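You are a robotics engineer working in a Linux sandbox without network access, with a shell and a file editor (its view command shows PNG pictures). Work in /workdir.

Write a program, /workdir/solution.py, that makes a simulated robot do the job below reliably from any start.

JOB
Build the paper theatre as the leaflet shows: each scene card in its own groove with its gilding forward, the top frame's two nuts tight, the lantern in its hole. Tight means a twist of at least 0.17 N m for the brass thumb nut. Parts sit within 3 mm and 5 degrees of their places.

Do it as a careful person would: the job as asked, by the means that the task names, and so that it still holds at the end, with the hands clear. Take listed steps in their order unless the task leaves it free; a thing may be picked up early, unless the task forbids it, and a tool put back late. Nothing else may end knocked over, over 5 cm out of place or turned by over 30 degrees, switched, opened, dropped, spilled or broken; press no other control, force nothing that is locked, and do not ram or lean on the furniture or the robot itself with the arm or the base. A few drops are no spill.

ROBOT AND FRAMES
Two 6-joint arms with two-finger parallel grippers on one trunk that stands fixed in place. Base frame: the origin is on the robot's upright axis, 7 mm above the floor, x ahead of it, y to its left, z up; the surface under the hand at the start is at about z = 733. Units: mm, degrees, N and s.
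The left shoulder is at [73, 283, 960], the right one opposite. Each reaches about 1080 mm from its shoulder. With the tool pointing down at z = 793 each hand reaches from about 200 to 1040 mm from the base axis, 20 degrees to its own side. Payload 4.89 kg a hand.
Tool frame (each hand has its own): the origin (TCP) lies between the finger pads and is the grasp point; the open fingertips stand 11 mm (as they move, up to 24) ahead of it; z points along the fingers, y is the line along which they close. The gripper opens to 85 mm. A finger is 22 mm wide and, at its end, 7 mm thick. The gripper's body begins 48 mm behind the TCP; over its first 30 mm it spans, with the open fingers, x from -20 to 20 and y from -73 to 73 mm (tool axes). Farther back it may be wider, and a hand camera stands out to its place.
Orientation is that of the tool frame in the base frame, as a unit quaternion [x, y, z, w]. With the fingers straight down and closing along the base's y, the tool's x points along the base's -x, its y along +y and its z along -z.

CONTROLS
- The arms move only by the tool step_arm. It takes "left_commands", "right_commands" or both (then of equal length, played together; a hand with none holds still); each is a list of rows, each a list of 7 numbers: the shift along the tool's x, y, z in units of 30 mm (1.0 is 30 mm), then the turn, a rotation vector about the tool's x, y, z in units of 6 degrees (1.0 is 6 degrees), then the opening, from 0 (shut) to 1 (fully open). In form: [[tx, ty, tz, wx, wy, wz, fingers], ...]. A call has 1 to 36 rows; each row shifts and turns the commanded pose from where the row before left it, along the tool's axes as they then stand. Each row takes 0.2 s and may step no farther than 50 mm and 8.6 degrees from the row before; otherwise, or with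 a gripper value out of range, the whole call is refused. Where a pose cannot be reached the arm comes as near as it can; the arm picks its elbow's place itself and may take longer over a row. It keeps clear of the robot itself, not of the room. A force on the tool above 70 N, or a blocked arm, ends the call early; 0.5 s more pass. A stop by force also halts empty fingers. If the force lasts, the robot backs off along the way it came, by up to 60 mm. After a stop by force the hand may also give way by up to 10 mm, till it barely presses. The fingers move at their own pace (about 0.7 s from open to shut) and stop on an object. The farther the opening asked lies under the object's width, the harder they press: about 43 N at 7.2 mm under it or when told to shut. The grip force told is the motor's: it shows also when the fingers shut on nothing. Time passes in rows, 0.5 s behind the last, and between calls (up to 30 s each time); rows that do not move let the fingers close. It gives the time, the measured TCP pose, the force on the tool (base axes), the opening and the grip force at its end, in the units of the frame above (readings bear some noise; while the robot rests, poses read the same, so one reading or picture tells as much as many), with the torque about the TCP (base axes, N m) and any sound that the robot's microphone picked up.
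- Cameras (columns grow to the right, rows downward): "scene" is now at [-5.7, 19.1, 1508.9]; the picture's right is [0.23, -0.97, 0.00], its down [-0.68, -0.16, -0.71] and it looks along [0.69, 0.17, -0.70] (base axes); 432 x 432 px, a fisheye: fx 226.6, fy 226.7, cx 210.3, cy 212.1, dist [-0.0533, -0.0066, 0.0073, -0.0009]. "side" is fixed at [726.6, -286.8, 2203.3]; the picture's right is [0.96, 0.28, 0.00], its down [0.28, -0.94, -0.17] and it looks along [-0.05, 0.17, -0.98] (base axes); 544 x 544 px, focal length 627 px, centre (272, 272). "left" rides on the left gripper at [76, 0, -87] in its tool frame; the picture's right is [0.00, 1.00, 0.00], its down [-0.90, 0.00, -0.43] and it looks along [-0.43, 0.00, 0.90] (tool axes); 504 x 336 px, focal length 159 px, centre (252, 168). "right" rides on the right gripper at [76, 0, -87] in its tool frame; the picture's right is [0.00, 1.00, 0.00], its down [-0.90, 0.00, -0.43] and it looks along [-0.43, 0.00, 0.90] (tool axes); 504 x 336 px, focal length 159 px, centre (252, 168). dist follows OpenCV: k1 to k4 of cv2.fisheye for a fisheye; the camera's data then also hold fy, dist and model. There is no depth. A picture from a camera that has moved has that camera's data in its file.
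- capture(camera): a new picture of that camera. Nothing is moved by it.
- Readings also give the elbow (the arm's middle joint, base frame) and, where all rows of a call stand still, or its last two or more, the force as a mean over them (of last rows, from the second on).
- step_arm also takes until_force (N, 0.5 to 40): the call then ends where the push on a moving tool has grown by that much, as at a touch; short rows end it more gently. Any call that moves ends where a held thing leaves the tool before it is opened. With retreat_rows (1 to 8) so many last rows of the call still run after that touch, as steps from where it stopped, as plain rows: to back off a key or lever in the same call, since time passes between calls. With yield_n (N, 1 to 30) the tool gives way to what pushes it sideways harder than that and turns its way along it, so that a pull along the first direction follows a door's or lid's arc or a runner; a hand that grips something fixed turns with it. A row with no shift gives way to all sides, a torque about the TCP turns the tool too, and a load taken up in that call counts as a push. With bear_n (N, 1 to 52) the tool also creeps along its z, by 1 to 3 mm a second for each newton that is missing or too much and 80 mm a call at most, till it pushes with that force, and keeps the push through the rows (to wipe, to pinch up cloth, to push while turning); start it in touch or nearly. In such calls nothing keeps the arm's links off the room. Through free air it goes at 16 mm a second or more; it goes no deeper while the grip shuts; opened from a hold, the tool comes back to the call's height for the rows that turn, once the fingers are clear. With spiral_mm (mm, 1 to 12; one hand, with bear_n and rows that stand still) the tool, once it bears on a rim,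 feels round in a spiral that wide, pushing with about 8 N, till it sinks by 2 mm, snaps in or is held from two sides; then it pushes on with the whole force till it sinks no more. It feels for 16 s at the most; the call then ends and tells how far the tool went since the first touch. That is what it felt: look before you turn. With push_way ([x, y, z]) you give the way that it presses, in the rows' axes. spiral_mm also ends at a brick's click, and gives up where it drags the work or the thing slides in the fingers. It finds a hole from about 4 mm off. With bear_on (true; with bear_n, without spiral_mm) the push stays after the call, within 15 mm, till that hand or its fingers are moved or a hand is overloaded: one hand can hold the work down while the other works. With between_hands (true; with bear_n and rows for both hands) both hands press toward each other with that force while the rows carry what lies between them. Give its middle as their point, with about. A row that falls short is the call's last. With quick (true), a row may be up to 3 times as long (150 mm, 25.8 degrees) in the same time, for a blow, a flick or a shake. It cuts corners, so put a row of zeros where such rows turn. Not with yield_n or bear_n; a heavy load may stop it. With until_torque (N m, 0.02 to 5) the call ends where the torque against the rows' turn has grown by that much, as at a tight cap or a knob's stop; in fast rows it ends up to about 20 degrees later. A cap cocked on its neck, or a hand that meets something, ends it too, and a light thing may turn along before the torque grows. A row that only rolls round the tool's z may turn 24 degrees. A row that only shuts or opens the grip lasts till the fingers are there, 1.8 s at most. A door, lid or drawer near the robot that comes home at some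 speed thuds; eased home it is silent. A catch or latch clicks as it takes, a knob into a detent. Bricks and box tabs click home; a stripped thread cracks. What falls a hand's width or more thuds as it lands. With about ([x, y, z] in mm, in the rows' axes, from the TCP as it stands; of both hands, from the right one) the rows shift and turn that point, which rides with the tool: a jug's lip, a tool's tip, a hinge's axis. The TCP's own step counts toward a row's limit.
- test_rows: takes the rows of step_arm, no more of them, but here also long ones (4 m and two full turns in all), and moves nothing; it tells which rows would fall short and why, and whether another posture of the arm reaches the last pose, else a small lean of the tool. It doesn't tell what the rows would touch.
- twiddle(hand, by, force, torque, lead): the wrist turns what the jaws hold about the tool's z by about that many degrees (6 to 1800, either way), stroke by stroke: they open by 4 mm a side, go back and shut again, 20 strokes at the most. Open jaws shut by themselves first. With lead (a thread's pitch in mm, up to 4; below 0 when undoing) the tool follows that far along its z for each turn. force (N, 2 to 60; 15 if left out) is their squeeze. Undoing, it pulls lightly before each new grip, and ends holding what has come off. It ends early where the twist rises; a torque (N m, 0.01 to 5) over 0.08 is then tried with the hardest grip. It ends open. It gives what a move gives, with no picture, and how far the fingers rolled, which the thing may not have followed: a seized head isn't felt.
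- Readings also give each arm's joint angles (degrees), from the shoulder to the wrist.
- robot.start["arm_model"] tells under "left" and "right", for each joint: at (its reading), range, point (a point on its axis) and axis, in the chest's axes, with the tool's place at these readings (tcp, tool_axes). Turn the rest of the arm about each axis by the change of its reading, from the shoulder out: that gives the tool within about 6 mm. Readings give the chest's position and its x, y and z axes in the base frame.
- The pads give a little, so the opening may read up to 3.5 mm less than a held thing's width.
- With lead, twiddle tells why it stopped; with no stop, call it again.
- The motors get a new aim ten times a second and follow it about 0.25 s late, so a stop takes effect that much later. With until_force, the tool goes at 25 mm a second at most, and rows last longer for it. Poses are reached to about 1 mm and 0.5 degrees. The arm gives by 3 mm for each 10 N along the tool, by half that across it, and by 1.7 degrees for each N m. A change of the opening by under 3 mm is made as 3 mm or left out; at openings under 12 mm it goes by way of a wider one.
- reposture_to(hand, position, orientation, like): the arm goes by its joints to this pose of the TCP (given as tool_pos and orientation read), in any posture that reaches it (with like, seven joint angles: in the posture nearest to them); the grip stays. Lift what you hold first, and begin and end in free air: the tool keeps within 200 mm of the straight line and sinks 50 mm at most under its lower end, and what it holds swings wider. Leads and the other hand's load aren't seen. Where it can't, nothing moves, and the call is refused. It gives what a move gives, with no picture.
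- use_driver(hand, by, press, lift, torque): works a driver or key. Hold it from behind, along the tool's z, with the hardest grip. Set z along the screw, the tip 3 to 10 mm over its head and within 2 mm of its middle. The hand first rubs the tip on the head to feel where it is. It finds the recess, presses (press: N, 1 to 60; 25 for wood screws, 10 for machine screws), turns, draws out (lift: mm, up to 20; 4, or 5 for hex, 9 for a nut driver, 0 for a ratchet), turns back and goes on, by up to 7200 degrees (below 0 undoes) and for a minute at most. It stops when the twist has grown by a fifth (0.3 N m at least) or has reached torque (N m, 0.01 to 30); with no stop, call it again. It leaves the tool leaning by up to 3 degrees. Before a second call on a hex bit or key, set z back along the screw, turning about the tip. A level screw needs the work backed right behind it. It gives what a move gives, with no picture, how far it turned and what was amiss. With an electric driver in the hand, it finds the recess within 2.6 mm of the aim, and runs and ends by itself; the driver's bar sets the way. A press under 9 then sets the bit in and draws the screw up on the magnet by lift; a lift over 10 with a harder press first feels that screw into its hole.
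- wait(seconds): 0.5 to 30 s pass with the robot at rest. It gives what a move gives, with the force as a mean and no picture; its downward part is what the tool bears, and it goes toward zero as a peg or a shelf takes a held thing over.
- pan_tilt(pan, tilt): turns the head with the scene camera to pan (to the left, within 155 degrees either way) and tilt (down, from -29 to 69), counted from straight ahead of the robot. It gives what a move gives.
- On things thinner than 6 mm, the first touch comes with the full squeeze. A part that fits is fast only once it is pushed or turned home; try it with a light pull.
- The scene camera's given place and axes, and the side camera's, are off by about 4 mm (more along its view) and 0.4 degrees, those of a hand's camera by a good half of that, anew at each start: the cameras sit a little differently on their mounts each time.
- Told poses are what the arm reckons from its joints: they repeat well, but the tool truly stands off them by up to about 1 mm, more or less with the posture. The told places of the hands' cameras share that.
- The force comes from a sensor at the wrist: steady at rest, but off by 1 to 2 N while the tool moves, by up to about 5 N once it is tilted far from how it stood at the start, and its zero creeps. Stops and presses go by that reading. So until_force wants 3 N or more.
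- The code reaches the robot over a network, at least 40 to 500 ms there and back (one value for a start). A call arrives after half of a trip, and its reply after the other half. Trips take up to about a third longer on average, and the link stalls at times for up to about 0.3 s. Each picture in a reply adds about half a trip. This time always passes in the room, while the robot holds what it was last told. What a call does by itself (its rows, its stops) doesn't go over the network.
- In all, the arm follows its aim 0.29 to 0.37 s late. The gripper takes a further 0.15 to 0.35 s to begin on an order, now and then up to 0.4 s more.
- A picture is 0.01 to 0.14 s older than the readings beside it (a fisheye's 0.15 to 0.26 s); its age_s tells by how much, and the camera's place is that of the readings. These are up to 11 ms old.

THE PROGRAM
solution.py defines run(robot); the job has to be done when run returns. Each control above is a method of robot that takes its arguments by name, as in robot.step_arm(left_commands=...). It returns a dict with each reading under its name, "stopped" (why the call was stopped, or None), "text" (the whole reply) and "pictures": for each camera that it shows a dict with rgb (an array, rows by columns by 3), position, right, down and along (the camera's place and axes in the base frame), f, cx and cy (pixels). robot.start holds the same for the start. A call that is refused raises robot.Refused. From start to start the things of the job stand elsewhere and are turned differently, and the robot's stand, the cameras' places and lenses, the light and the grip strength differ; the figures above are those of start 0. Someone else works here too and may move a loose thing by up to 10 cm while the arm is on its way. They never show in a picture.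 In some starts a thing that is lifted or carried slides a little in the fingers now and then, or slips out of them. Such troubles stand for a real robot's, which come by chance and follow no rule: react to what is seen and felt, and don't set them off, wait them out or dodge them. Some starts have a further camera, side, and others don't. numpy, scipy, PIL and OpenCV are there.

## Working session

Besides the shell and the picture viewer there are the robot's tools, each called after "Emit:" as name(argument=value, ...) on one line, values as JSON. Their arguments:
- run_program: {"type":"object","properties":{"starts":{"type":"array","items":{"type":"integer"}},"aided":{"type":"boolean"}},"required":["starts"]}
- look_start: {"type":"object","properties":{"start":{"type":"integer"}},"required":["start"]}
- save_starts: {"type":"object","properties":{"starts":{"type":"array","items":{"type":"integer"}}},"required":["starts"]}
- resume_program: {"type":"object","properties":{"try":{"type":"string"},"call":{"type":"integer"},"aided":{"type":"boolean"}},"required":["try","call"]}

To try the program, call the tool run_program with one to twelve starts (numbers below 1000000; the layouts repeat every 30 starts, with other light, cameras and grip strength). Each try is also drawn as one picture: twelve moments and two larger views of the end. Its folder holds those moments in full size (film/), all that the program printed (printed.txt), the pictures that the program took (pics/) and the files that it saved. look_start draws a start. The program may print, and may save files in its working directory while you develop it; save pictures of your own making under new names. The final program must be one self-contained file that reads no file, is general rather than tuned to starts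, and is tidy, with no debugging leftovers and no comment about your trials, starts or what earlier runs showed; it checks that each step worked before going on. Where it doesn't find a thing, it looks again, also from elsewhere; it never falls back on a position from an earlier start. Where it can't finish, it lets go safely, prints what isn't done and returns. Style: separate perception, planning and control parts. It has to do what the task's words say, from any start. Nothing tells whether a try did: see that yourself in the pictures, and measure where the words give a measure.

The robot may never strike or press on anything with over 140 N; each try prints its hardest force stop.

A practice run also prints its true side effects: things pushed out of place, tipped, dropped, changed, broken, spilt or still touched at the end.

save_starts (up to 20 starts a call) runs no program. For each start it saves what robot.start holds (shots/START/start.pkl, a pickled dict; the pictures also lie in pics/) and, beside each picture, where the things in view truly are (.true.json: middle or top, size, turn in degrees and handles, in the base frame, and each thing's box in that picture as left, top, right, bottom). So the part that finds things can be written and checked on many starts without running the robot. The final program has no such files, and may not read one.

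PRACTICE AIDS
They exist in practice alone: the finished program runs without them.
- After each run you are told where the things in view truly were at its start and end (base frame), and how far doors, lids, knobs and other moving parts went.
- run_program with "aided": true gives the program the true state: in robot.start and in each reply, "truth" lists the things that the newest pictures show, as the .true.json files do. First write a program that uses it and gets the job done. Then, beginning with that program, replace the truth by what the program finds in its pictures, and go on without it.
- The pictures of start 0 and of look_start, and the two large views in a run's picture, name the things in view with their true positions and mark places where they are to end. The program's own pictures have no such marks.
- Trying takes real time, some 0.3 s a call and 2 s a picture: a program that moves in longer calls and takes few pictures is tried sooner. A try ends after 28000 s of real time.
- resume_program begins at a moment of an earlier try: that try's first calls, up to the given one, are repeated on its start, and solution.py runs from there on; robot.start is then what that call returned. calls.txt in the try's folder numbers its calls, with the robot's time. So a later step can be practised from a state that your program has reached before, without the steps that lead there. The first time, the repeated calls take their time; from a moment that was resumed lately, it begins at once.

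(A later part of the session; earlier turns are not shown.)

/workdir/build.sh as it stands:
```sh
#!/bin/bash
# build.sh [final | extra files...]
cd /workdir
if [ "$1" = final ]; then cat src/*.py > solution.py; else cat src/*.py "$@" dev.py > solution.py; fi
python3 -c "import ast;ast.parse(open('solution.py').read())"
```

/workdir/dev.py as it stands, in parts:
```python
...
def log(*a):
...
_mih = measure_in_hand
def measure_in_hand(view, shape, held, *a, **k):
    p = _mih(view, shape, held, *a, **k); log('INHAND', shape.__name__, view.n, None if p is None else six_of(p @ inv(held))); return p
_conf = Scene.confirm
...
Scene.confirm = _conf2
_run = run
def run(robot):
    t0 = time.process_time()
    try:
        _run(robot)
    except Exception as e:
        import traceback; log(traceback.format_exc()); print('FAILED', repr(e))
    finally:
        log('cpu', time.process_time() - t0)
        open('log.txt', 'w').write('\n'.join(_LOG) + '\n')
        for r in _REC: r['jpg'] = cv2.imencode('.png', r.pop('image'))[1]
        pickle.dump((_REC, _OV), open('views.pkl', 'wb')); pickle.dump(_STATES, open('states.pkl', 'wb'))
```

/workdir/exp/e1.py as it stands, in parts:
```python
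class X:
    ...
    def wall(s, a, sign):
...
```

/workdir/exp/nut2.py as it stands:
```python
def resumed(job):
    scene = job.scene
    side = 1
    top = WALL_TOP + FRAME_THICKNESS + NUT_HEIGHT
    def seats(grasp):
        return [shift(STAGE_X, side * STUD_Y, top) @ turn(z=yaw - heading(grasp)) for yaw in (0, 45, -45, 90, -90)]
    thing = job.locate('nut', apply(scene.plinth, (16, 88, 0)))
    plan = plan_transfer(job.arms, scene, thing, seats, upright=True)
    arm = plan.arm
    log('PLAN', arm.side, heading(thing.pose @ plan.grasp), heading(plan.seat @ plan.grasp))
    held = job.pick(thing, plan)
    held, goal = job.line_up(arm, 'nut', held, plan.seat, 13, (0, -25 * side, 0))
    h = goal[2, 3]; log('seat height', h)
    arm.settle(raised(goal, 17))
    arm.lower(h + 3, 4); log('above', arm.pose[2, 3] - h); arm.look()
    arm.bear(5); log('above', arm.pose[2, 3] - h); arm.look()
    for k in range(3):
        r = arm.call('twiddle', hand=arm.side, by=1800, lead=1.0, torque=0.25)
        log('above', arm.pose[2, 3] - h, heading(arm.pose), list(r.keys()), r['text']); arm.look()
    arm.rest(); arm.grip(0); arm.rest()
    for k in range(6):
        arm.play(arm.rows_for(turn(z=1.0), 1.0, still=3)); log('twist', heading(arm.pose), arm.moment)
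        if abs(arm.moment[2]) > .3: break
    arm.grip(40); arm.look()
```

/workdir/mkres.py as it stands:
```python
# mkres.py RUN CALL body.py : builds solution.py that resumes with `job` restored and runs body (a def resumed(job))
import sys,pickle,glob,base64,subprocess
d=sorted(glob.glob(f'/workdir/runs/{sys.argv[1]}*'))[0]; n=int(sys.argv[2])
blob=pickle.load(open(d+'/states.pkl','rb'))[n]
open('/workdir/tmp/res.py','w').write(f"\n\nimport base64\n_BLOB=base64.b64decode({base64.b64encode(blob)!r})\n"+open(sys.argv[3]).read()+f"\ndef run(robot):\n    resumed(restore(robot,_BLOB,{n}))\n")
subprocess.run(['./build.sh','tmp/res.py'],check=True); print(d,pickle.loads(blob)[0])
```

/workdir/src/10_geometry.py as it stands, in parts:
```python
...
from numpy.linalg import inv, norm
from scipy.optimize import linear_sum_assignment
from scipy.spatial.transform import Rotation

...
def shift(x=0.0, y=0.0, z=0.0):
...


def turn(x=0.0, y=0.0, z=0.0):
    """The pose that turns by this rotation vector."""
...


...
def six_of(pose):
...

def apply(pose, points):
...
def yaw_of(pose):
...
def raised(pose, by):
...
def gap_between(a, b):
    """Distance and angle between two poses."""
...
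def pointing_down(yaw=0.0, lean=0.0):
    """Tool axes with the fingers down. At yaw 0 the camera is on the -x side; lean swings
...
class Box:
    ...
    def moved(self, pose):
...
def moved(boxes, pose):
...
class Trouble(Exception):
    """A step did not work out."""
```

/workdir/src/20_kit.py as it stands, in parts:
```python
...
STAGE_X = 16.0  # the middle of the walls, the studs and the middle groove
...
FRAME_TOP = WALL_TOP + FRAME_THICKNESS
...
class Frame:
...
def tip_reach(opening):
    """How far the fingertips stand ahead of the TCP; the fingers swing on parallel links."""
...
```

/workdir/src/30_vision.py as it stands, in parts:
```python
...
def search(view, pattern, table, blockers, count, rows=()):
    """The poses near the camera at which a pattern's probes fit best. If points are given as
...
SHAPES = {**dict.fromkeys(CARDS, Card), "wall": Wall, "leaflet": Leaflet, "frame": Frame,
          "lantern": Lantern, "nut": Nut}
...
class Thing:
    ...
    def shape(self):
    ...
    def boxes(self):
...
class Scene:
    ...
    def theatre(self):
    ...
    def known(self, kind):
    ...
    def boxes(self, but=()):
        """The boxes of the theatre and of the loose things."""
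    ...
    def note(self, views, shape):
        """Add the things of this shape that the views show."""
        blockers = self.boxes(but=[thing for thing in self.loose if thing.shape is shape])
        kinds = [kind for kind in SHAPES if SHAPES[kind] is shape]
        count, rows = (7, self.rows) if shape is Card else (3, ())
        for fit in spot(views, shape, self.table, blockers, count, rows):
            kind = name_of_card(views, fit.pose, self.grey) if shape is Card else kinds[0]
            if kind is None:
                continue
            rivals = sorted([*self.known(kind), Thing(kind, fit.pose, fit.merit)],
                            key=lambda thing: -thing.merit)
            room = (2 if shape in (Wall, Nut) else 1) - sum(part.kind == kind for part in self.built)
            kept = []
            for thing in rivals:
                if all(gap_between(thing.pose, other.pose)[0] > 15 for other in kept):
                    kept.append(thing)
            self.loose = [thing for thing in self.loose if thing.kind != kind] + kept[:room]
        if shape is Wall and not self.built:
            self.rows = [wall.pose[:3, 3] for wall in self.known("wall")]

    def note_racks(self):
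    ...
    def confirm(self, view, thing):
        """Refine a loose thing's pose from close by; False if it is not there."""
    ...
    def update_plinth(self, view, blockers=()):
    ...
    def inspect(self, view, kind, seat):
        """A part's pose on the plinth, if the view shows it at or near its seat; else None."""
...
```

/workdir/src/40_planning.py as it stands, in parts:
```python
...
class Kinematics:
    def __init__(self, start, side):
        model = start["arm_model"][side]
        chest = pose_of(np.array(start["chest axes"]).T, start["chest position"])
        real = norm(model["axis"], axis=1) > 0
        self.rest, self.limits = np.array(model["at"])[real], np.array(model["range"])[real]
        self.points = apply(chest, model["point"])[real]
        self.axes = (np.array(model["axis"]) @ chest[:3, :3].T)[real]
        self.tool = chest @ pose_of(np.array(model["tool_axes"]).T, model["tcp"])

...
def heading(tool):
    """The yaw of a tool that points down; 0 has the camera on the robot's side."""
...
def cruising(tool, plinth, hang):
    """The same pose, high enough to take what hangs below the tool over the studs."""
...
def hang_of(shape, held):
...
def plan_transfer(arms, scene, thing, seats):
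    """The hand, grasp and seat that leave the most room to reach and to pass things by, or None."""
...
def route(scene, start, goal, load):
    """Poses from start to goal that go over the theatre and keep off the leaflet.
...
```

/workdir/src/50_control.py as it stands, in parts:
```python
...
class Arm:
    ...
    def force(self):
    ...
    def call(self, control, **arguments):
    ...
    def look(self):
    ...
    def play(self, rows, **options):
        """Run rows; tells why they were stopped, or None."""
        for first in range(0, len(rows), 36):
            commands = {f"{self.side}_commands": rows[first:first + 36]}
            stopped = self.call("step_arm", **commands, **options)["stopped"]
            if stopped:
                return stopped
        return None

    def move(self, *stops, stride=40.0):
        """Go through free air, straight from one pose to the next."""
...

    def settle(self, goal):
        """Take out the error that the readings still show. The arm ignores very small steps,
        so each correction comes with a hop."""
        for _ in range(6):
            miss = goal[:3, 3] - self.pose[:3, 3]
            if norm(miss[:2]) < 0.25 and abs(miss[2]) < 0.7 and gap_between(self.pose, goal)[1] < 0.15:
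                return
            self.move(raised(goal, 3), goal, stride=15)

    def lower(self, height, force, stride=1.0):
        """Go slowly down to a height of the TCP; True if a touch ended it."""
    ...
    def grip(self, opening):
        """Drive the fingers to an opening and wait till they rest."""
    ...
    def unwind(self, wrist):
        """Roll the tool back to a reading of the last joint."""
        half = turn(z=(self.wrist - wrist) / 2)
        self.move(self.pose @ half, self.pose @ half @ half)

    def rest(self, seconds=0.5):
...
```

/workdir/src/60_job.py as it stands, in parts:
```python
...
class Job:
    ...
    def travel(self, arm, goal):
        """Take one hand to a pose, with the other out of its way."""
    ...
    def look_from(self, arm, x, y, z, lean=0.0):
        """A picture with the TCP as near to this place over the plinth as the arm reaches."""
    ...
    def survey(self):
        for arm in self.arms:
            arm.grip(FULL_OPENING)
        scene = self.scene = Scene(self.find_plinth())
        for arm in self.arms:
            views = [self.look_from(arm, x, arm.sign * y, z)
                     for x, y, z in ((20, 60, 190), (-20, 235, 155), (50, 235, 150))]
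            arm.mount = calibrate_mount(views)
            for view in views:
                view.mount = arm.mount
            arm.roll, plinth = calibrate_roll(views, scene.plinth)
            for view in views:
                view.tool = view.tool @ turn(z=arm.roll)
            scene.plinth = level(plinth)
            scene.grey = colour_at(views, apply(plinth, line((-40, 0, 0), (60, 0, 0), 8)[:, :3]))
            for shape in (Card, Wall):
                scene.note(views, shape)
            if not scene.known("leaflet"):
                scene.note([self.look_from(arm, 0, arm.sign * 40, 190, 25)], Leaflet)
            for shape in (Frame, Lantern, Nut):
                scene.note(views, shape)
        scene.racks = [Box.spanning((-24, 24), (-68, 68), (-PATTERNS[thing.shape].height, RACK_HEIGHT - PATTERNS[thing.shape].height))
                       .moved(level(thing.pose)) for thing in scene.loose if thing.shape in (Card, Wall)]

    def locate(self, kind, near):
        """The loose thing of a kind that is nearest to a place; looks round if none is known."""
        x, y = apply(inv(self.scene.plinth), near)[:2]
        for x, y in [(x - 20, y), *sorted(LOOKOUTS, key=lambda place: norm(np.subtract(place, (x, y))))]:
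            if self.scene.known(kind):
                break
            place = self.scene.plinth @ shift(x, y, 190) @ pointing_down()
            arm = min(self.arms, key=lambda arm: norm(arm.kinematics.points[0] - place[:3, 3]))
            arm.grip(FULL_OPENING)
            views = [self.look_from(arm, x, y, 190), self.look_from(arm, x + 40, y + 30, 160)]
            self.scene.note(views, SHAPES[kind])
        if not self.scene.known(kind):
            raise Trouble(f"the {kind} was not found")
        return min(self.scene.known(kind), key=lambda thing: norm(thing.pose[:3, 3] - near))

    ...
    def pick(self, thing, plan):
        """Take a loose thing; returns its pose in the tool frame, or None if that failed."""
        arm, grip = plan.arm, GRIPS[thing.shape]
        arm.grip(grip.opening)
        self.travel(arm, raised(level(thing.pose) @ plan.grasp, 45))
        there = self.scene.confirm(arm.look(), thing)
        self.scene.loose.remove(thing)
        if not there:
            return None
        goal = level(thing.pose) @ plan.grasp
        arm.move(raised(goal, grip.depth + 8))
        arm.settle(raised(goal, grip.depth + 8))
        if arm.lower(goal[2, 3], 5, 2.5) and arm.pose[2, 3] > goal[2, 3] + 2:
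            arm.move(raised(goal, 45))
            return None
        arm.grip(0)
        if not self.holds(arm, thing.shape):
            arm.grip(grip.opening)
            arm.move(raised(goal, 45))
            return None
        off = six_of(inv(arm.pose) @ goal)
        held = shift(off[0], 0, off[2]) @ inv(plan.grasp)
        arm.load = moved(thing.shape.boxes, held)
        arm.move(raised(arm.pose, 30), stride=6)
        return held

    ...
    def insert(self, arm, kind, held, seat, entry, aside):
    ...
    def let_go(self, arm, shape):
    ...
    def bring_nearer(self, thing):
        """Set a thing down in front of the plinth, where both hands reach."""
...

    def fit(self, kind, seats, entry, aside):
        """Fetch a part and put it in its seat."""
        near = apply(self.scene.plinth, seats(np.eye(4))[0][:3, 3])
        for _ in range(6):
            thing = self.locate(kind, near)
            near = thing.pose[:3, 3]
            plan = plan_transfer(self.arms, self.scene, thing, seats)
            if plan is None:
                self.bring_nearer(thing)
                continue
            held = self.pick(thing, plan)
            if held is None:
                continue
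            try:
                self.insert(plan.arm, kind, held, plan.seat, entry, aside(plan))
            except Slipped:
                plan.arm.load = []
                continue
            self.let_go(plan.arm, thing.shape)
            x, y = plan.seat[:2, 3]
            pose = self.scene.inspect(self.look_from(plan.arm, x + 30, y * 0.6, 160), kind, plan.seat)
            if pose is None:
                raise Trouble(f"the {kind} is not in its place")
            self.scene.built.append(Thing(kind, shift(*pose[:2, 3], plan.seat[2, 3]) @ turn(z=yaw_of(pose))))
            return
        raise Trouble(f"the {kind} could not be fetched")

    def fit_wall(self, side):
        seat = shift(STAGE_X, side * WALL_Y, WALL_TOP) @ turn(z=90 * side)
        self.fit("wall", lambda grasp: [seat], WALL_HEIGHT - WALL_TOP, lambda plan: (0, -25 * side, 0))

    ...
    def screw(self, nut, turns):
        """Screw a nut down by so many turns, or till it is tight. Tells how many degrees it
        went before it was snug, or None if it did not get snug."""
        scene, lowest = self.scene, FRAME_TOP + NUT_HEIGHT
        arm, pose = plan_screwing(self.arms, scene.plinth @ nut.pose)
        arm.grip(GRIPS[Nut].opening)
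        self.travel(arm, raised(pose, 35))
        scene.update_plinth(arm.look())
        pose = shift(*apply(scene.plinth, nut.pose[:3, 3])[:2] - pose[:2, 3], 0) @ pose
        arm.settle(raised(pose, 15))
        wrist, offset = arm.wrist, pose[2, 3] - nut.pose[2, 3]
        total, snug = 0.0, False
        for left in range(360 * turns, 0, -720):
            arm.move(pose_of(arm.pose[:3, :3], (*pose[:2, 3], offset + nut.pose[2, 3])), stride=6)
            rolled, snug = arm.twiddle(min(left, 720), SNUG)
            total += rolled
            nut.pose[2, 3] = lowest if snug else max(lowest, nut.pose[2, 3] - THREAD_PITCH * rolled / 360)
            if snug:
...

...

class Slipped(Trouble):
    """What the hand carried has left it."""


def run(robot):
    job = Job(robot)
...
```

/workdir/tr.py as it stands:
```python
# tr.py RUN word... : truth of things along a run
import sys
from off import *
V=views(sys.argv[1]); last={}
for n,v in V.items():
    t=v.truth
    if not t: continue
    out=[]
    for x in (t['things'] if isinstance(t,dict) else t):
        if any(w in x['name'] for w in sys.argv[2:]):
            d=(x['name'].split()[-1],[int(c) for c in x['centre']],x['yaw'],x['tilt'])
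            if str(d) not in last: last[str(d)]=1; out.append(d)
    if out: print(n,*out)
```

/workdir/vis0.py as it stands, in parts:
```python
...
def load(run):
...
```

```bash
cd /workdir && cat > sub.py <<'E'
def sub(p,*pairs):
    p='/workdir/'+p; s=open(p).read()
    for a,b in pairs:
        assert s.count(a)==1,(p,a,s.count(a))
        s=s.replace(a,b)
    open(p,'w').write(s)
def between(p,a,b,new):
    p='/workdir/'+p; s=open(p).read(); i=s.index(a); j=s.index(b,i) if b else len(s)
    open(p,'w').write(s[:i]+new+s[j:])
E
python3 - <<'E'
from sub import *
sub('src/10_geometry.py',('from scipy.optimize import linear_sum_assignment\n',''),
('''    """A step did not work out."""
''','''    """A step did not work out."""


class Slipped(Trouble):
    """What the hand carried has left it."""
'''))
sub('src/30_vision.py',
('''        if shape is Wall and not self.built:
            self.rows = [wall.pose[:3, 3] for wall in self.known("wall")]
''','''        self.rows += [wall.pose[:3, 3] for wall in self.known("wall")
                      if all(norm(wall.pose[:3, 3] - row) > 20 for row in self.rows)]
'''))
sub('src/40_planning.py',
('''        self.tool = chest @''','''        self.tool = chest @''' ))
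sub('src/50_control.py',
('''            if stopped:
                return stopped
        return None''','''            if stopped and "left the tool" in stopped and self.load:
                raise Slipped(f"a part slipped out of the {self.side} hand")
            if stopped:
                return stopped
        return None'''),
('''    def settle(self, goal):''','''    def settle(self, goal, within=0.25):'''),
('''            if norm(miss[:2]) < 0.25 and abs(miss[2]) < 0.7 and gap_between(self.pose, goal)[1] < 0.15:''',
 '''            if max(norm(miss[:2]), abs(miss[2]) / 3, gap_between(self.pose, goal)[1] / 0.6) < within:'''),
('''        half = turn(z=(self.wrist - wrist) / 2)
''','''        sense = self.kinematics.axes[-1] @ self.kinematics.tool[:3, 2]
        half = turn(z=sense * (wrist - self.wrist) / 2)
'''))
sub('src/60_job.py',
('''((20, 60, 190), (-20, 235, 155), (50, 235, 150))]''','''((20, 60, 190), (-100, 235, 150), (-20, 235, 155), (50, 235, 150))]'''),
("for shape in (Card, Wall):","for shape in (Wall, Card):"),
('''        there = self.scene.confirm(arm.look(), thing)
        self.scene.loose.remove(thing)
        if not there:
            return None
''','''        there = self.scene.confirm(arm.look(), thing)
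        self.scene.loose.remove(thing)
        if not there and thing.shape is not Card:
            return None
'''),
("arm.settle(raised(goal, grip.depth + 8))","arm.settle(raised(goal, grip.depth + 8), 0.6)"),
('''class Slipped(Trouble):
    """What the hand carried has left it."""


''',''),
("        arm.settle(raised(pose, 15))","        arm.settle(raised(pose, 15), 0.6)"),
)
between('src/60_job.py','        scene.racks = [Box','\n    def locate','        scene.note_racks()\n')
between('src/60_job.py','    def fit(self, kind','    def fit_wall','''    def feel_top(self, arm, seat):
        """Press lightly on a part with shut fingers; tells how far above its seat its top is."""
        touch = shift(*apply(self.scene.plinth @ seat, (0, 0, tip_reach(0)))) @ pointing_down(heading(arm.pose))
        arm.grip(0)
        arm.move(raised(touch, 16), stride=15)
        arm.rest()
        unloaded = arm.force[2]
        arm.lower(touch[2, 3] - 3.5, 3)
        for _ in range(3):
            if arm.pose[2, 3] < touch[2, 3] + 1.5:
                break
            arm.lower(touch[2, 3] - 3.5, 3)
        height = arm.pose[2, 3] - touch[2, 3]
        arm.move(raised(touch, 30), stride=15)
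        return height

    def check_seated(self, arm, kind, seat):
        """The pose in which a part stands in the theatre."""
        if SHAPES[kind] is Card:
            if abs(self.feel_top(arm, seat)) > 2.5:
                raise Trouble(f"the {kind} is not down in its grooves")
            return seat
        x, y = seat[:2, 3]
        for dx, dy, z in ((30, -0.4 * y, 160), (0, 0, 190), (-30, -0.7 * y, 160)):
            pose = self.scene.inspect(self.look_from(arm, x + dx, y + dy, z), kind, seat)
            if pose is not None and gap_between(pose, seat)[0] < 2.5:
                return shift(*pose[:2, 3], seat[2, 3]) @ turn(z=yaw_of(pose))
        raise Trouble(f"the {kind} is not in its place")

    def fit(self, kind, seats, entry, aside):
        """Fetch a part and put it in its seat."""
        scene = self.scene
        near = apply(scene.plinth, seats(np.eye(4))[0][:3, 3])
        for _ in range(8):
            thing = self.locate(kind, near)
            near = thing.pose[:3, 3]
            plan = plan_transfer(self.arms, scene, thing, seats)
            try:
                if plan is None:
                    self.bring_nearer(thing)
                    continue
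                if thing.shape is Frame:
                    self.travel(plan.arm, raised(scene.plinth @ plan.seat @ plan.grasp, 45))
                    scene.update_plinth(plan.arm.look())
                held = self.pick(thing, plan)
                if held is None:
                    continue
                self.insert(plan.arm, kind, held, plan.seat, entry, aside(plan))
            except Slipped:
                for arm in self.arms:
                    arm.load = []
                continue
            self.let_go(plan.arm, thing.shape)
            scene.built.append(Thing(kind, self.check_seated(plan.arm, kind, plan.seat)))
            return
        raise Trouble(f"the {kind} could not be fetched")

''')
sub('src/60_job.py',('''        arm.rest()
        unloaded = arm.force[2]
''',''))
sub('dev.py',("_run = run\n",'''_ft = Job.feel_top
def _ft2(self, arm, seat):
    r = _ft(self, arm, seat); log('FELT', r); return r
Job.feel_top = _ft2
_run = run
'''),
("    p = _mih(view, shape, held, *a, **k); log('INHAND', shape.__name__, view.n, None if p is None else six_of(p @ inv(held))); return p",
"""    p = _mih(view, shape, held, *a, **k); true = ''
    T = _REC[-1]['truth']; T = T['things'] if isinstance(T, dict) else T
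    if T:
        mid = shape.boxes[0].pose[2, 3]; c = apply(view.tool @ held, (0, 0, mid)); t = min(T, key=lambda t: norm(t['centre'] - c))
        true = f"TRUE {t['name'].split()[-1]} off {(t['centre'] - c) @ view.tool[:3, :3]} tilt {t.get('tilt')} est {'' if p is None else apply(p, (0, 0, mid)) - apply(held, (0, 0, mid))}"
    log('INHAND', shape.__name__, view.n, None if p is None else six_of(p @ inv(held))[3:], true); return p"""),
("import traceback; log(traceback.format_exc())","import traceback; log('TROUBLE', repr(e), [f'{f.name}:{f.lineno}' for f in traceback.extract_tb(e.__traceback__)])"))
sub('sm.py',("r'\\w*(Trouble|Error|Slipped|Refused)|solution\\.'","'TROUBLE'"))
E
./build.sh; python3 -c "
from off import *
d=pickle.load(open('shots/0/start.pkl','rb'))
for s in ('left','right'):
    k=Kinematics(d,s); print(k.axes[-1]@k.tool[:3,2],k.limits[-1])"
```

```text
-1.0000070100011216 [-175.  175.]
1.0000002600000415 [-175.  175.]
```

Emit:
run_program(starts=[5,6,7,8,9,10], aided=true)

```text
start 5: the program ran to its end; ended at 1253 s after 439 calls; force stops 0; side effects: none; picture: runs/018_start5/film.png
truly, at the start (base frame, mm): grooved wall middle [754.0, 261.0, 799.0], turned 178.0 degrees; grooved wall middle [700.0, -208.0, 799.0], turned 178.0 degrees; sky scene card middle [651.0, -206.0, 794.0], turned -92.0 degrees; hill scene card middle [666.0, 263.0, 794.0], turned -92.0 degrees; town scene card middle [586.0, 266.0, 794.0], turned -92.0 degrees; forest scene card middle [612.0, -205.0, 794.0], turned -92.0 degrees; fence scene card middle [705.0, 262.0, 794.0], turned -92.0 degrees; curtain scene card middle [573.0, -204.0, 794.0], turned -92.0 degrees; arch scene card middle [625.0, 265.0, 794.0], turned -92.0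 degrees; top frame middle [863.0, -287.0, 750.0], turned -177.0 degrees; toy street lantern middle [638.0, -326.0, 784.0], turned -92.0 degrees; brass thumb nut middle [841.0, 194.0, 753.0], turned -136.0 degrees; brass thumb nut middle [690.0, 384.0, 753.0], turned 143.0 degrees; theatre plinth middle [709.0, 27.0, 810.0], turned -92.0 degrees
truly, at the end (base frame, mm): grooved wall middle [728.0, 95.0, 804.0], turned -92.0 degrees; grooved wall middle [723.0, -43.0, 804.0], turned 88.0 degrees; sky scene card middle [773.0, 24.0, 807.0], turned -92.0 degrees; hill scene card middle [757.0, 25.0, 807.0], turned -92.0 degrees; town scene card middle [741.0, 25.0, 807.0], turned -92.0 degrees; forest scene card middle [725.0, 26.0, 807.0], turned -92.0 degrees; fence scene card middle [709.0, 26.0, 807.0], turned -92.0 degrees; curtain scene card middle [693.0, 27.0, 807.0], turned -92.0 degrees; arch scene card middle [678.0, 27.0, 807.0], turned -92.0 degrees; top frame middle [725.0, 25.0, 856.0], turned -92.0 degrees; toy street lantern middle [640.0, 70.0, 790.0], turned -91.0 degrees; brass thumb nut middle [722.0, -62.0, 867.0], turned -168.0 degrees; brass thumb nut middle [728.0, 114.0, 868.0], turned 103.0 degrees; theatre plinth middle [709.0, 26.0, 810.0], turned -92.0 degrees; leaflet middle [1018.0, 40.0, 878.0], turned -96.0 degrees
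FAILED Trouble('the lantern is not in its place')

start 6: the program ran to its end; ended at 1312 s after 477 calls; force stops 0; side effects: none; picture: runs/018_start6/film.png
truly, at the start (base frame, mm): grooved wall middle [607.0, 175.0, 801.0], turned -175.0 degrees; grooved wall middle [608.0, -297.0, 801.0], turned -175.0 degrees; sky scene card middle [559.0, -301.0, 796.0], turned -85.0 degrees; hill scene card middle [519.0, 167.0, 796.0], turned -85.0 degrees; town scene card middle [440.0, 160.0, 796.0], turned -85.0 degrees; forest scene card middle [520.0, -305.0, 796.0], turned -85.0 degrees; fence scene card middle [558.0, 170.0, 796.0], turned -85.0 degrees; curtain scene card middle [482.0, -308.0, 796.0], turned -85.0 degrees; arch scene card middle [478.0, 163.0, 796.0], turned -85.0 degrees; top frame middle [722.0, -293.0, 752.0], turned -76.0 degrees; toy street lantern middle [561.0, -422.0, 787.0], turned -85.0 degrees; brass thumb nut middle [625.0, 350.0, 755.0], turned -24.0 degrees; brass thumb nut middle [756.0, -9.0, 755.0], turned -42.0 degrees; theatre plinth middle [590.0, -63.0, 812.0], turned -85.0 degrees; fibre paste jar lid middle [953.0, 491.0, 810.0], turned -81.0 degrees; leaflet middle [923.0, -11.0, 881.0], turned -78.0 degrees
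truly, at the end (base frame, mm): grooved wall middle [600.0, 7.0, 806.0], turned -85.0 degrees; grooved wall middle [612.0, -131.0, 806.0], turned 95.0 degrees; sky scene card middle [654.0, -58.0, 809.0], turned -85.0 degrees; hill scene card middle [638.0, -60.0, 809.0], turned -85.0 degrees; town scene card middle [622.0, -61.0, 809.0], turned -85.0 degrees; forest scene card middle [606.0, -62.0, 809.0], turned -85.0 degrees; fence scene card middle [590.0, -64.0, 809.0], turned -85.0 degrees; curtain scene card middle [575.0, -65.0, 809.0], turned -85.0 degrees; arch scene card middle [559.0, -67.0, 809.0], turned -85.0 degrees; top frame middle [606.0, -62.0, 858.0], turned -85.0 degrees; toy street lantern middle [516.0, -28.0, 792.0], turned 49.0 degrees; brass thumb nut middle [598.0, 26.0, 870.0], turned -64.0 degrees; brass thumb nut middle [613.0, -150.0, 870.0], turned -22.0 degrees

start 7: the program ran to its end; ended at 696 s after 367 calls; force stops 0; side effects: pt nut1 is still touched; picture: runs/018_start7/film.png
truly, at the start (base frame, mm): grooved wall middle [647.0, 45.0, 802.0], turned 175.0 degrees; grooved wall middle [567.0, -420.0, 802.0], turned 175.0 degrees; sky scene card middle [518.0, -416.0, 797.0], turned -95.0 degrees; hill scene card middle [559.0, 52.0, 797.0], turned -95.0 degrees; town scene card middle [480.0, 59.0, 797.0], turned -95.0 degrees; forest scene card middle [479.0, -412.0, 797.0], turned -95.0 degrees; fence scene card middle [598.0, 49.0, 797.0], turned -95.0 degrees; curtain scene card middle [440.0, -409.0, 797.0], turned -95.0 degrees; arch scene card middle [518.0, 56.0, 797.0], turned -95.0 degrees; top frame middle [718.0, -534.0, 753.0], turned 6.0 degrees; toy street lantern middle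 [499.0, -534.0, 787.0], turned -95.0 degrees; brass thumb nut middle [700.0, 185.0, 756.0], turned -77.0 degrees; brass thumb nut middle [457.0, -148.0, 756.0], turned 158.0 degrees; theatre plinth middle [589.0, -186.0, 813.0], turned -95.0 degrees; leaflet middle [859.0, -179.0, 882.0], turned -75.0 degrees
truly, at the end (base frame, mm): grooved wall middle [612.0, -119.0, 807.0], turned -95.0 degrees; grooved wall middle [600.0, -256.0, 807.0], turned 85.0 degrees; sky scene card middle [653.0, -192.0, 810.0], turned -95.0 degrees; hill scene card middle [637.0, -190.0, 810.0], turned -95.0 degrees; town scene card middle [621.0, -190.0, 810.0], turned -95.0 degrees; forest scene card middle [605.0, -188.0, 810.0], turned -95.0 degrees; fence scene card middle [590.0, -186.0, 810.0], turned -95.0 degrees; curtain scene card middle [574.0, -184.0, 810.0], turned -95.0 degrees; arch scene card middle [558.0, -183.0, 810.0], turned -95.0 degrees; top frame middle [606.0, -187.0, 859.0], turned 85.0 degrees; toy street lantern middle [499.0, -534.0, 787.0], turned -95.0 degrees; brass thumb nut middle [700.0, 185.0, 756.0], turned -77.0 degrees; brass thumb nut middle [598.0, -276.0, 884.0], turned 158.0 degrees; theatre plinth middle [589.0, -186.0, 813.0], turned -95.0 degrees; leaflet middle [859.0, -179.0, 882.0], turned -75.0 degrees
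FAILED Trouble('the nut does not go in')

start 8: the program ran to its end; ended at 1488 s after 460 calls; force stops 0; side effects: none; picture: runs/018_start8/film.png
truly, at the start (base frame, mm): grooved wall middle [687.0, 118.0, 788.0], turned -179.0 degrees; grooved wall middle [655.0, -352.0, 788.0], turned -179.0 degrees; sky scene card middle [606.0, -353.0, 783.0], turned -89.0 degrees; hill scene card middle [599.0, 117.0, 783.0], turned -89.0 degrees; town scene card middle [519.0, 115.0, 783.0], turned -89.0 degrees; forest scene card middle [567.0, -354.0, 783.0], turned -89.0 degrees; fence scene card middle [638.0, 117.0, 783.0], turned -89.0 degrees; curtain scene card middle [528.0, -355.0, 783.0], turned -89.0 degrees; arch scene card middle [558.0, 116.0, 783.0], turned -89.0 degrees; top frame middle [754.0, -424.0, 740.0], turned -87.0 degrees; toy street lantern middle [599.0, -473.0, 774.0], turned -89.0 degrees; brass thumb nut middle [468.0, 171.0, 742.0], turned 84.0 degrees; brass thumb nut middle [547.0, 233.0, 742.0], turned 7.0 degrees; theatre plinth middle [653.0, -117.0, 799.0], turned -89.0 degrees; leaflet middle [926.0, -11.0, 868.0], turned -72.0 degrees
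truly, at the end (base frame, mm): grooved wall middle [668.0, -49.0, 793.0], turned -89.0 degrees; grooved wall middle [670.0, -187.0, 793.0], turned 91.0 degrees; sky scene card middle [716.0, -118.0, 796.0], turned -89.0 degrees; hill scene card middle [700.0, -118.0, 796.0], turned -89.0 degrees; town scene card middle [684.0, -119.0, 796.0], turned -89.0 degrees; forest scene card middle [669.0, -119.0, 796.0], turned -89.0 degrees; fence scene card middle [652.0, -119.0, 796.0], turned -89.0 degrees; curtain scene card middle [636.0, -119.0, 796.0], turned -89.0 degrees; arch scene card middle [620.0, -120.0, 796.0], turned -89.0 degrees; top frame middle [669.0, -117.0, 846.0], turned 91.0 degrees; toy street lantern middle [581.0, -78.0, 780.0], turned -89.0 degrees; brass thumb nut middle [670.0, -206.0, 857.0], turned 25.0 degrees; brass thumb nut middle [667.0, -30.0, 857.0], turned -7.0 degrees

start 9: the program ran to its end; ended at 755 s after 334 calls; force stops 0; side effects: none; picture: runs/018_start9/film.png
truly, at the start (base frame, mm): grooved wall middle [679.0, 25.0, 801.0], turned 174.0 degrees; grooved wall middle [588.0, -438.0, 801.0], turned 174.0 degrees; sky scene card middle [539.0, -432.0, 796.0], turned -96.0 degrees; hill scene card middle [592.0, 35.0, 796.0], turned -96.0 degrees; town scene card middle [512.0, 44.0, 796.0], turned -96.0 degrees; forest scene card middle [500.0, -428.0, 796.0], turned -96.0 degrees; fence scene card middle [630.0, 31.0, 796.0], turned -96.0 degrees; curtain scene card middle [462.0, -424.0, 796.0], turned -96.0 degrees; arch scene card middle [551.0, 39.0, 796.0], turned -96.0 degrees; top frame middle [727.0, -499.0, 753.0], turned -80.0 degrees; toy street lantern middle [517.0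, -550.0, 787.0], turned -96.0 degrees; brass thumb nut middle [726.0, 33.0, 755.0], turned 94.0 degrees; brass thumb nut middle [475.0, -94.0, 755.0], turned -32.0 degrees; theatre plinth middle [615.0, -204.0, 812.0], turned -96.0 degrees; leaflet middle [931.0, -121.0, 881.0], turned -80.0 degrees
truly, at the end (base frame, mm): grooved wall middle [566.0, -114.0, 816.0], turned -72.0 degrees; grooved wall middle [608.0, -245.0, 810.0], turned 108.0 degrees; sky scene card middle [633.0, -164.0, 814.0], turned -72.0 degrees; hill scene card middle [618.0, -169.0, 815.0], turned -72.0 degrees; town scene card middle [603.0, -174.0, 815.0], turned -72.0 degrees; forest scene card middle [587.0, -179.0, 816.0], turned -72.0 degrees; fence scene card middle [572.0, -185.0, 816.0], turned -72.0 degrees; curtain scene card middle [557.0, -190.0, 817.0], turned -72.0 degrees; arch scene card middle [542.0, -195.0, 817.0], turned -72.0 degrees; top frame middle [672.0, -204.0, 811.0], turned 85.0 degrees; toy street lantern middle [517.0, -550.0, 787.0], turned -96.0 degrees; brass thumb nut middle [726.0, 33.0, 755.0], turned 94.0 degrees; brass thumb nut middle [456.0, -97.0, 755.0], turned 150.0 degrees; theatre plinth middle [572.0, -185.0, 819.0], turned -72.0 degrees; leaflet middle [931.0, -121.0, 881.0], turned -80.0 degrees
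FAILED Trouble('the frame is not in its place')

start 10: the program ran to its end; ended at 785 s after 416 calls; force stops 0; side effects: pt nut0 is still touched; picture: runs/018_start10/film.png
truly, at the start (base frame, mm): grooved wall middle [730.0, 274.0, 783.0], turned -179.0 degrees; grooved wall middle [698.0, -197.0, 783.0], turned -179.0 degrees; sky scene card middle [649.0, -197.0, 778.0], turned -89.0 degrees; hill scene card middle [642.0, 273.0, 778.0], turned -89.0 degrees; town scene card middle [562.0, 271.0, 778.0], turned -89.0 degrees; forest scene card middle [610.0, -198.0, 778.0], turned -89.0 degrees; fence scene card middle [681.0, 273.0, 778.0], turned -89.0 degrees; curtain scene card middle [571.0, -199.0, 778.0], turned -89.0 degrees; arch scene card middle [601.0, 272.0, 778.0], turned -89.0 degrees; top frame middle [839.0, -238.0, 735.0], turned -98.0 degrees; toy street lantern middle [642.0, -318.0, 769.0], turned -89.0 degrees; brass thumb nut middle [679.0, 490.0, 737.0], turned -120.0 degrees; brass thumb nut middle [823.0, 287.0, 737.0], turned 25.0 degrees; theatre plinth middle [696.0, 38.0, 794.0], turned -89.0 degrees
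truly, at the end (base frame, mm): grooved wall middle [712.0, 107.0, 788.0], turned -89.0 degrees; grooved wall middle [714.0, -31.0, 788.0], turned 91.0 degrees; sky scene card middle [760.0, 39.0, 791.0], turned -89.0 degrees; hill scene card middle [745.0, 39.0, 791.0], turned -89.0 degrees; town scene card middle [729.0, 39.0, 791.0], turned -89.0 degrees; forest scene card middle [713.0, 38.0, 791.0], turned -89.0 degrees; fence scene card middle [697.0, 37.0, 791.0], turned -89.0 degrees; curtain scene card middle [681.0, 36.0, 791.0], turned -89.0 degrees; arch scene card middle [665.0, 37.0, 791.0], turned -89.0 degrees; top frame middle [713.0, 39.0, 841.0], turned -89.0 degrees; toy street lantern middle [642.0, -318.0, 769.0], turned -89.0 degrees; brass thumb nut middle [713.0, 125.0, 865.0], turned -121.0 degrees; brass thumb nut middle [714.0, -50.0, 858.0], turned 24.0 degrees; theatre plinth middle [697.0, 38.0, 794.0], turned -89.0 degrees; leaflet middle [1049.0, 20.0, 863.0], turned -83.0 degrees
FAILED Trouble('the nut does not go in')
```

```bash
cd /workdir; python3 sm.py 018; for d in runs/018*; do echo $d $(grep FELT $d/log.txt | cut -d' ' -f2 | tr '\n' ' '); done; grep -h INHAND runs/018*/log.txt | python3 -c "
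import sys,re,numpy as np
for l in sys.stdin:
    m=re.search(r'off \[(.*?)\] tilt (\S+)',l)
    o=np.array(m.group(1).split(),float)
    if abs(o).max()>1.8 or float(m.group(2))>1 or 'None' in l: print(l.strip())"
```

```text
018_start10 [nut -1@303 p1 h2 ] [nut 1@340 p1 h6 ] | nut 1@340 ["TROUBLE Trouble('the nut does not go in') ['run:1495', 'run:1398', 'g:1461', 'fit_nut:1334', 'fit:1306', 'insert:1237']"] cpu 21.01
018_start5  | lantern@412 ["TROUBLE Trouble('the lantern is not in its place') ['run:1495', 'run:1400', 'g:1461', 'fit_lantern:1339', 'fit:1312', 'check_seated:1286']"] cpu 22.36
018_start6 [wall -1@46 p1 h2 ] [card sky@83 p1 h2 ] [card curtain@235 p1 h2 ] | lantern@450 [] cpu 22.86
018_start7 [nut -1@288 p1 h6 ] | nut -1@288 ["TROUBLE Trouble('the nut does not go in') ['run:1495', 'run:1398', 'g:1461', 'fit_nut:1334', 'fit:1306', 'insert:1237']"] cpu 19.99
018_start8 [frame@270 p1 h3 ] | lantern@434 [] cpu 22.09
018_start9 [card sky@72 p3 h1 EVENT#79 EVENT#93] [frame@300 p1 h1 inhand?314 unseated unseated unseated] | frame@300 ["TROUBLE Trouble('the frame is not in its place') ['run:1495', 'run:1396', 'g:1461', 'fit_frame:1330', 'fit:1312', 'check_seated:1286']"] cpu 20.16
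runs/018_start10 -0.01 -0.29 0.44 -0.37 -0.48 -0.22 -0.2
runs/018_start5 0.17 0.49 0.79 0.28 -0.17 -0.22 -0.21
runs/018_start6 0.47 0.96 1.41 0.47 -0.37 -0.56 0.52
runs/018_start7 -0.01 0.19 0.57 -0.12 -0.5 -0.36 -0.57
runs/018_start8 0.12 1.62 0.72 0.25 -0.44 -0.06 0.43
runs/018_start9 0.16 0.06 0.17 -0.16 -0.53 -0.59 -0.27
INHAND Card 87 [0.06 0.8  0.14] TRUE card off [2.04 0.3  3.38] tilt 4 est [ 1.93 -0.08  0.05]
INHAND Nut 349 [-0.01  0.28  0.  ] TRUE nut off [-0.27  0.18  3.77] tilt 0 est [ 1.32 -0.03  0.99]
INHAND Nut 361 [-0.    0.12  0.  ] TRUE nut off [-1.46 -0.01  2.58] tilt 0 est [ 0.08 -0.04 -0.11]
INHAND Nut 373 [-0.    0.21 -0.  ] TRUE nut off [-1.41 -0.22  2.29] tilt 1 est [ 0.08 -0.02 -0.08]
INHAND Nut 385 [-0.    0.27  0.  ] TRUE nut off [-1.37  0.17  2.06] tilt 0 est [-0.08  0.02  0.08]
INHAND Nut 394 [-0.01  0.16  0.  ] TRUE nut off [-2.19  0.43  2.29] tilt 1 est [ 0.14 -0.02 -0.17]
INHAND Nut 406 [-0.    0.24  0.  ] TRUE nut off [-1.64  0.15  2.16] tilt 1 est [-0.02  0.01  0.  ]
INHAND Wall 38 [-0.19 -0.16  0.13] TRUE wall off [ 1.9   0.56 -1.02] tilt 1 est [ 0.73  0.22 -0.45]
INHAND Card 92 [-0.07  0.77 -0.03] TRUE card off [2.65 0.36 5.22] tilt 4 est [ 0.93  0.03 -0.55]
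INHAND Card 104 [ 0.09  1.05 -0.02] TRUE card off [ 2.49 -0.56  5.66] tilt 3 est [ 0.89 -0.05 -0.83]
INHAND Card 159 [-0.06  1.22 -0.04] TRUE card off [2.18 0.14 6.04] tilt 4 est [ 1.25  0.03 -0.79]
INHAND Card 260 [0.07 0.98 0.02] TRUE card off [ 3.29 -0.21  5.09] tilt 4 est [ 3.27 -0.01 -0.51]
INHAND Card 288 [ 0.    1.68 -0.03] TRUE card off [2.44 0.33 3.49] tilt 3 est [ 3.22 -0.   -1.  ]
INHAND Nut 321 [-0.    0.17 -0.  ] TRUE nut off [-1.76  0.64  1.87] tilt 0 est [ 0.21  0.04 -0.31]
INHAND Nut 345 [-0.    0.15  0.  ] TRUE nut off [-2.05  0.07  2.32] tilt 0 est [ 0.11  0.03 -0.15]
INHAND Frame 314 None TRUE frame off [-1.98  0.21 -4.28] tilt 4 est
```

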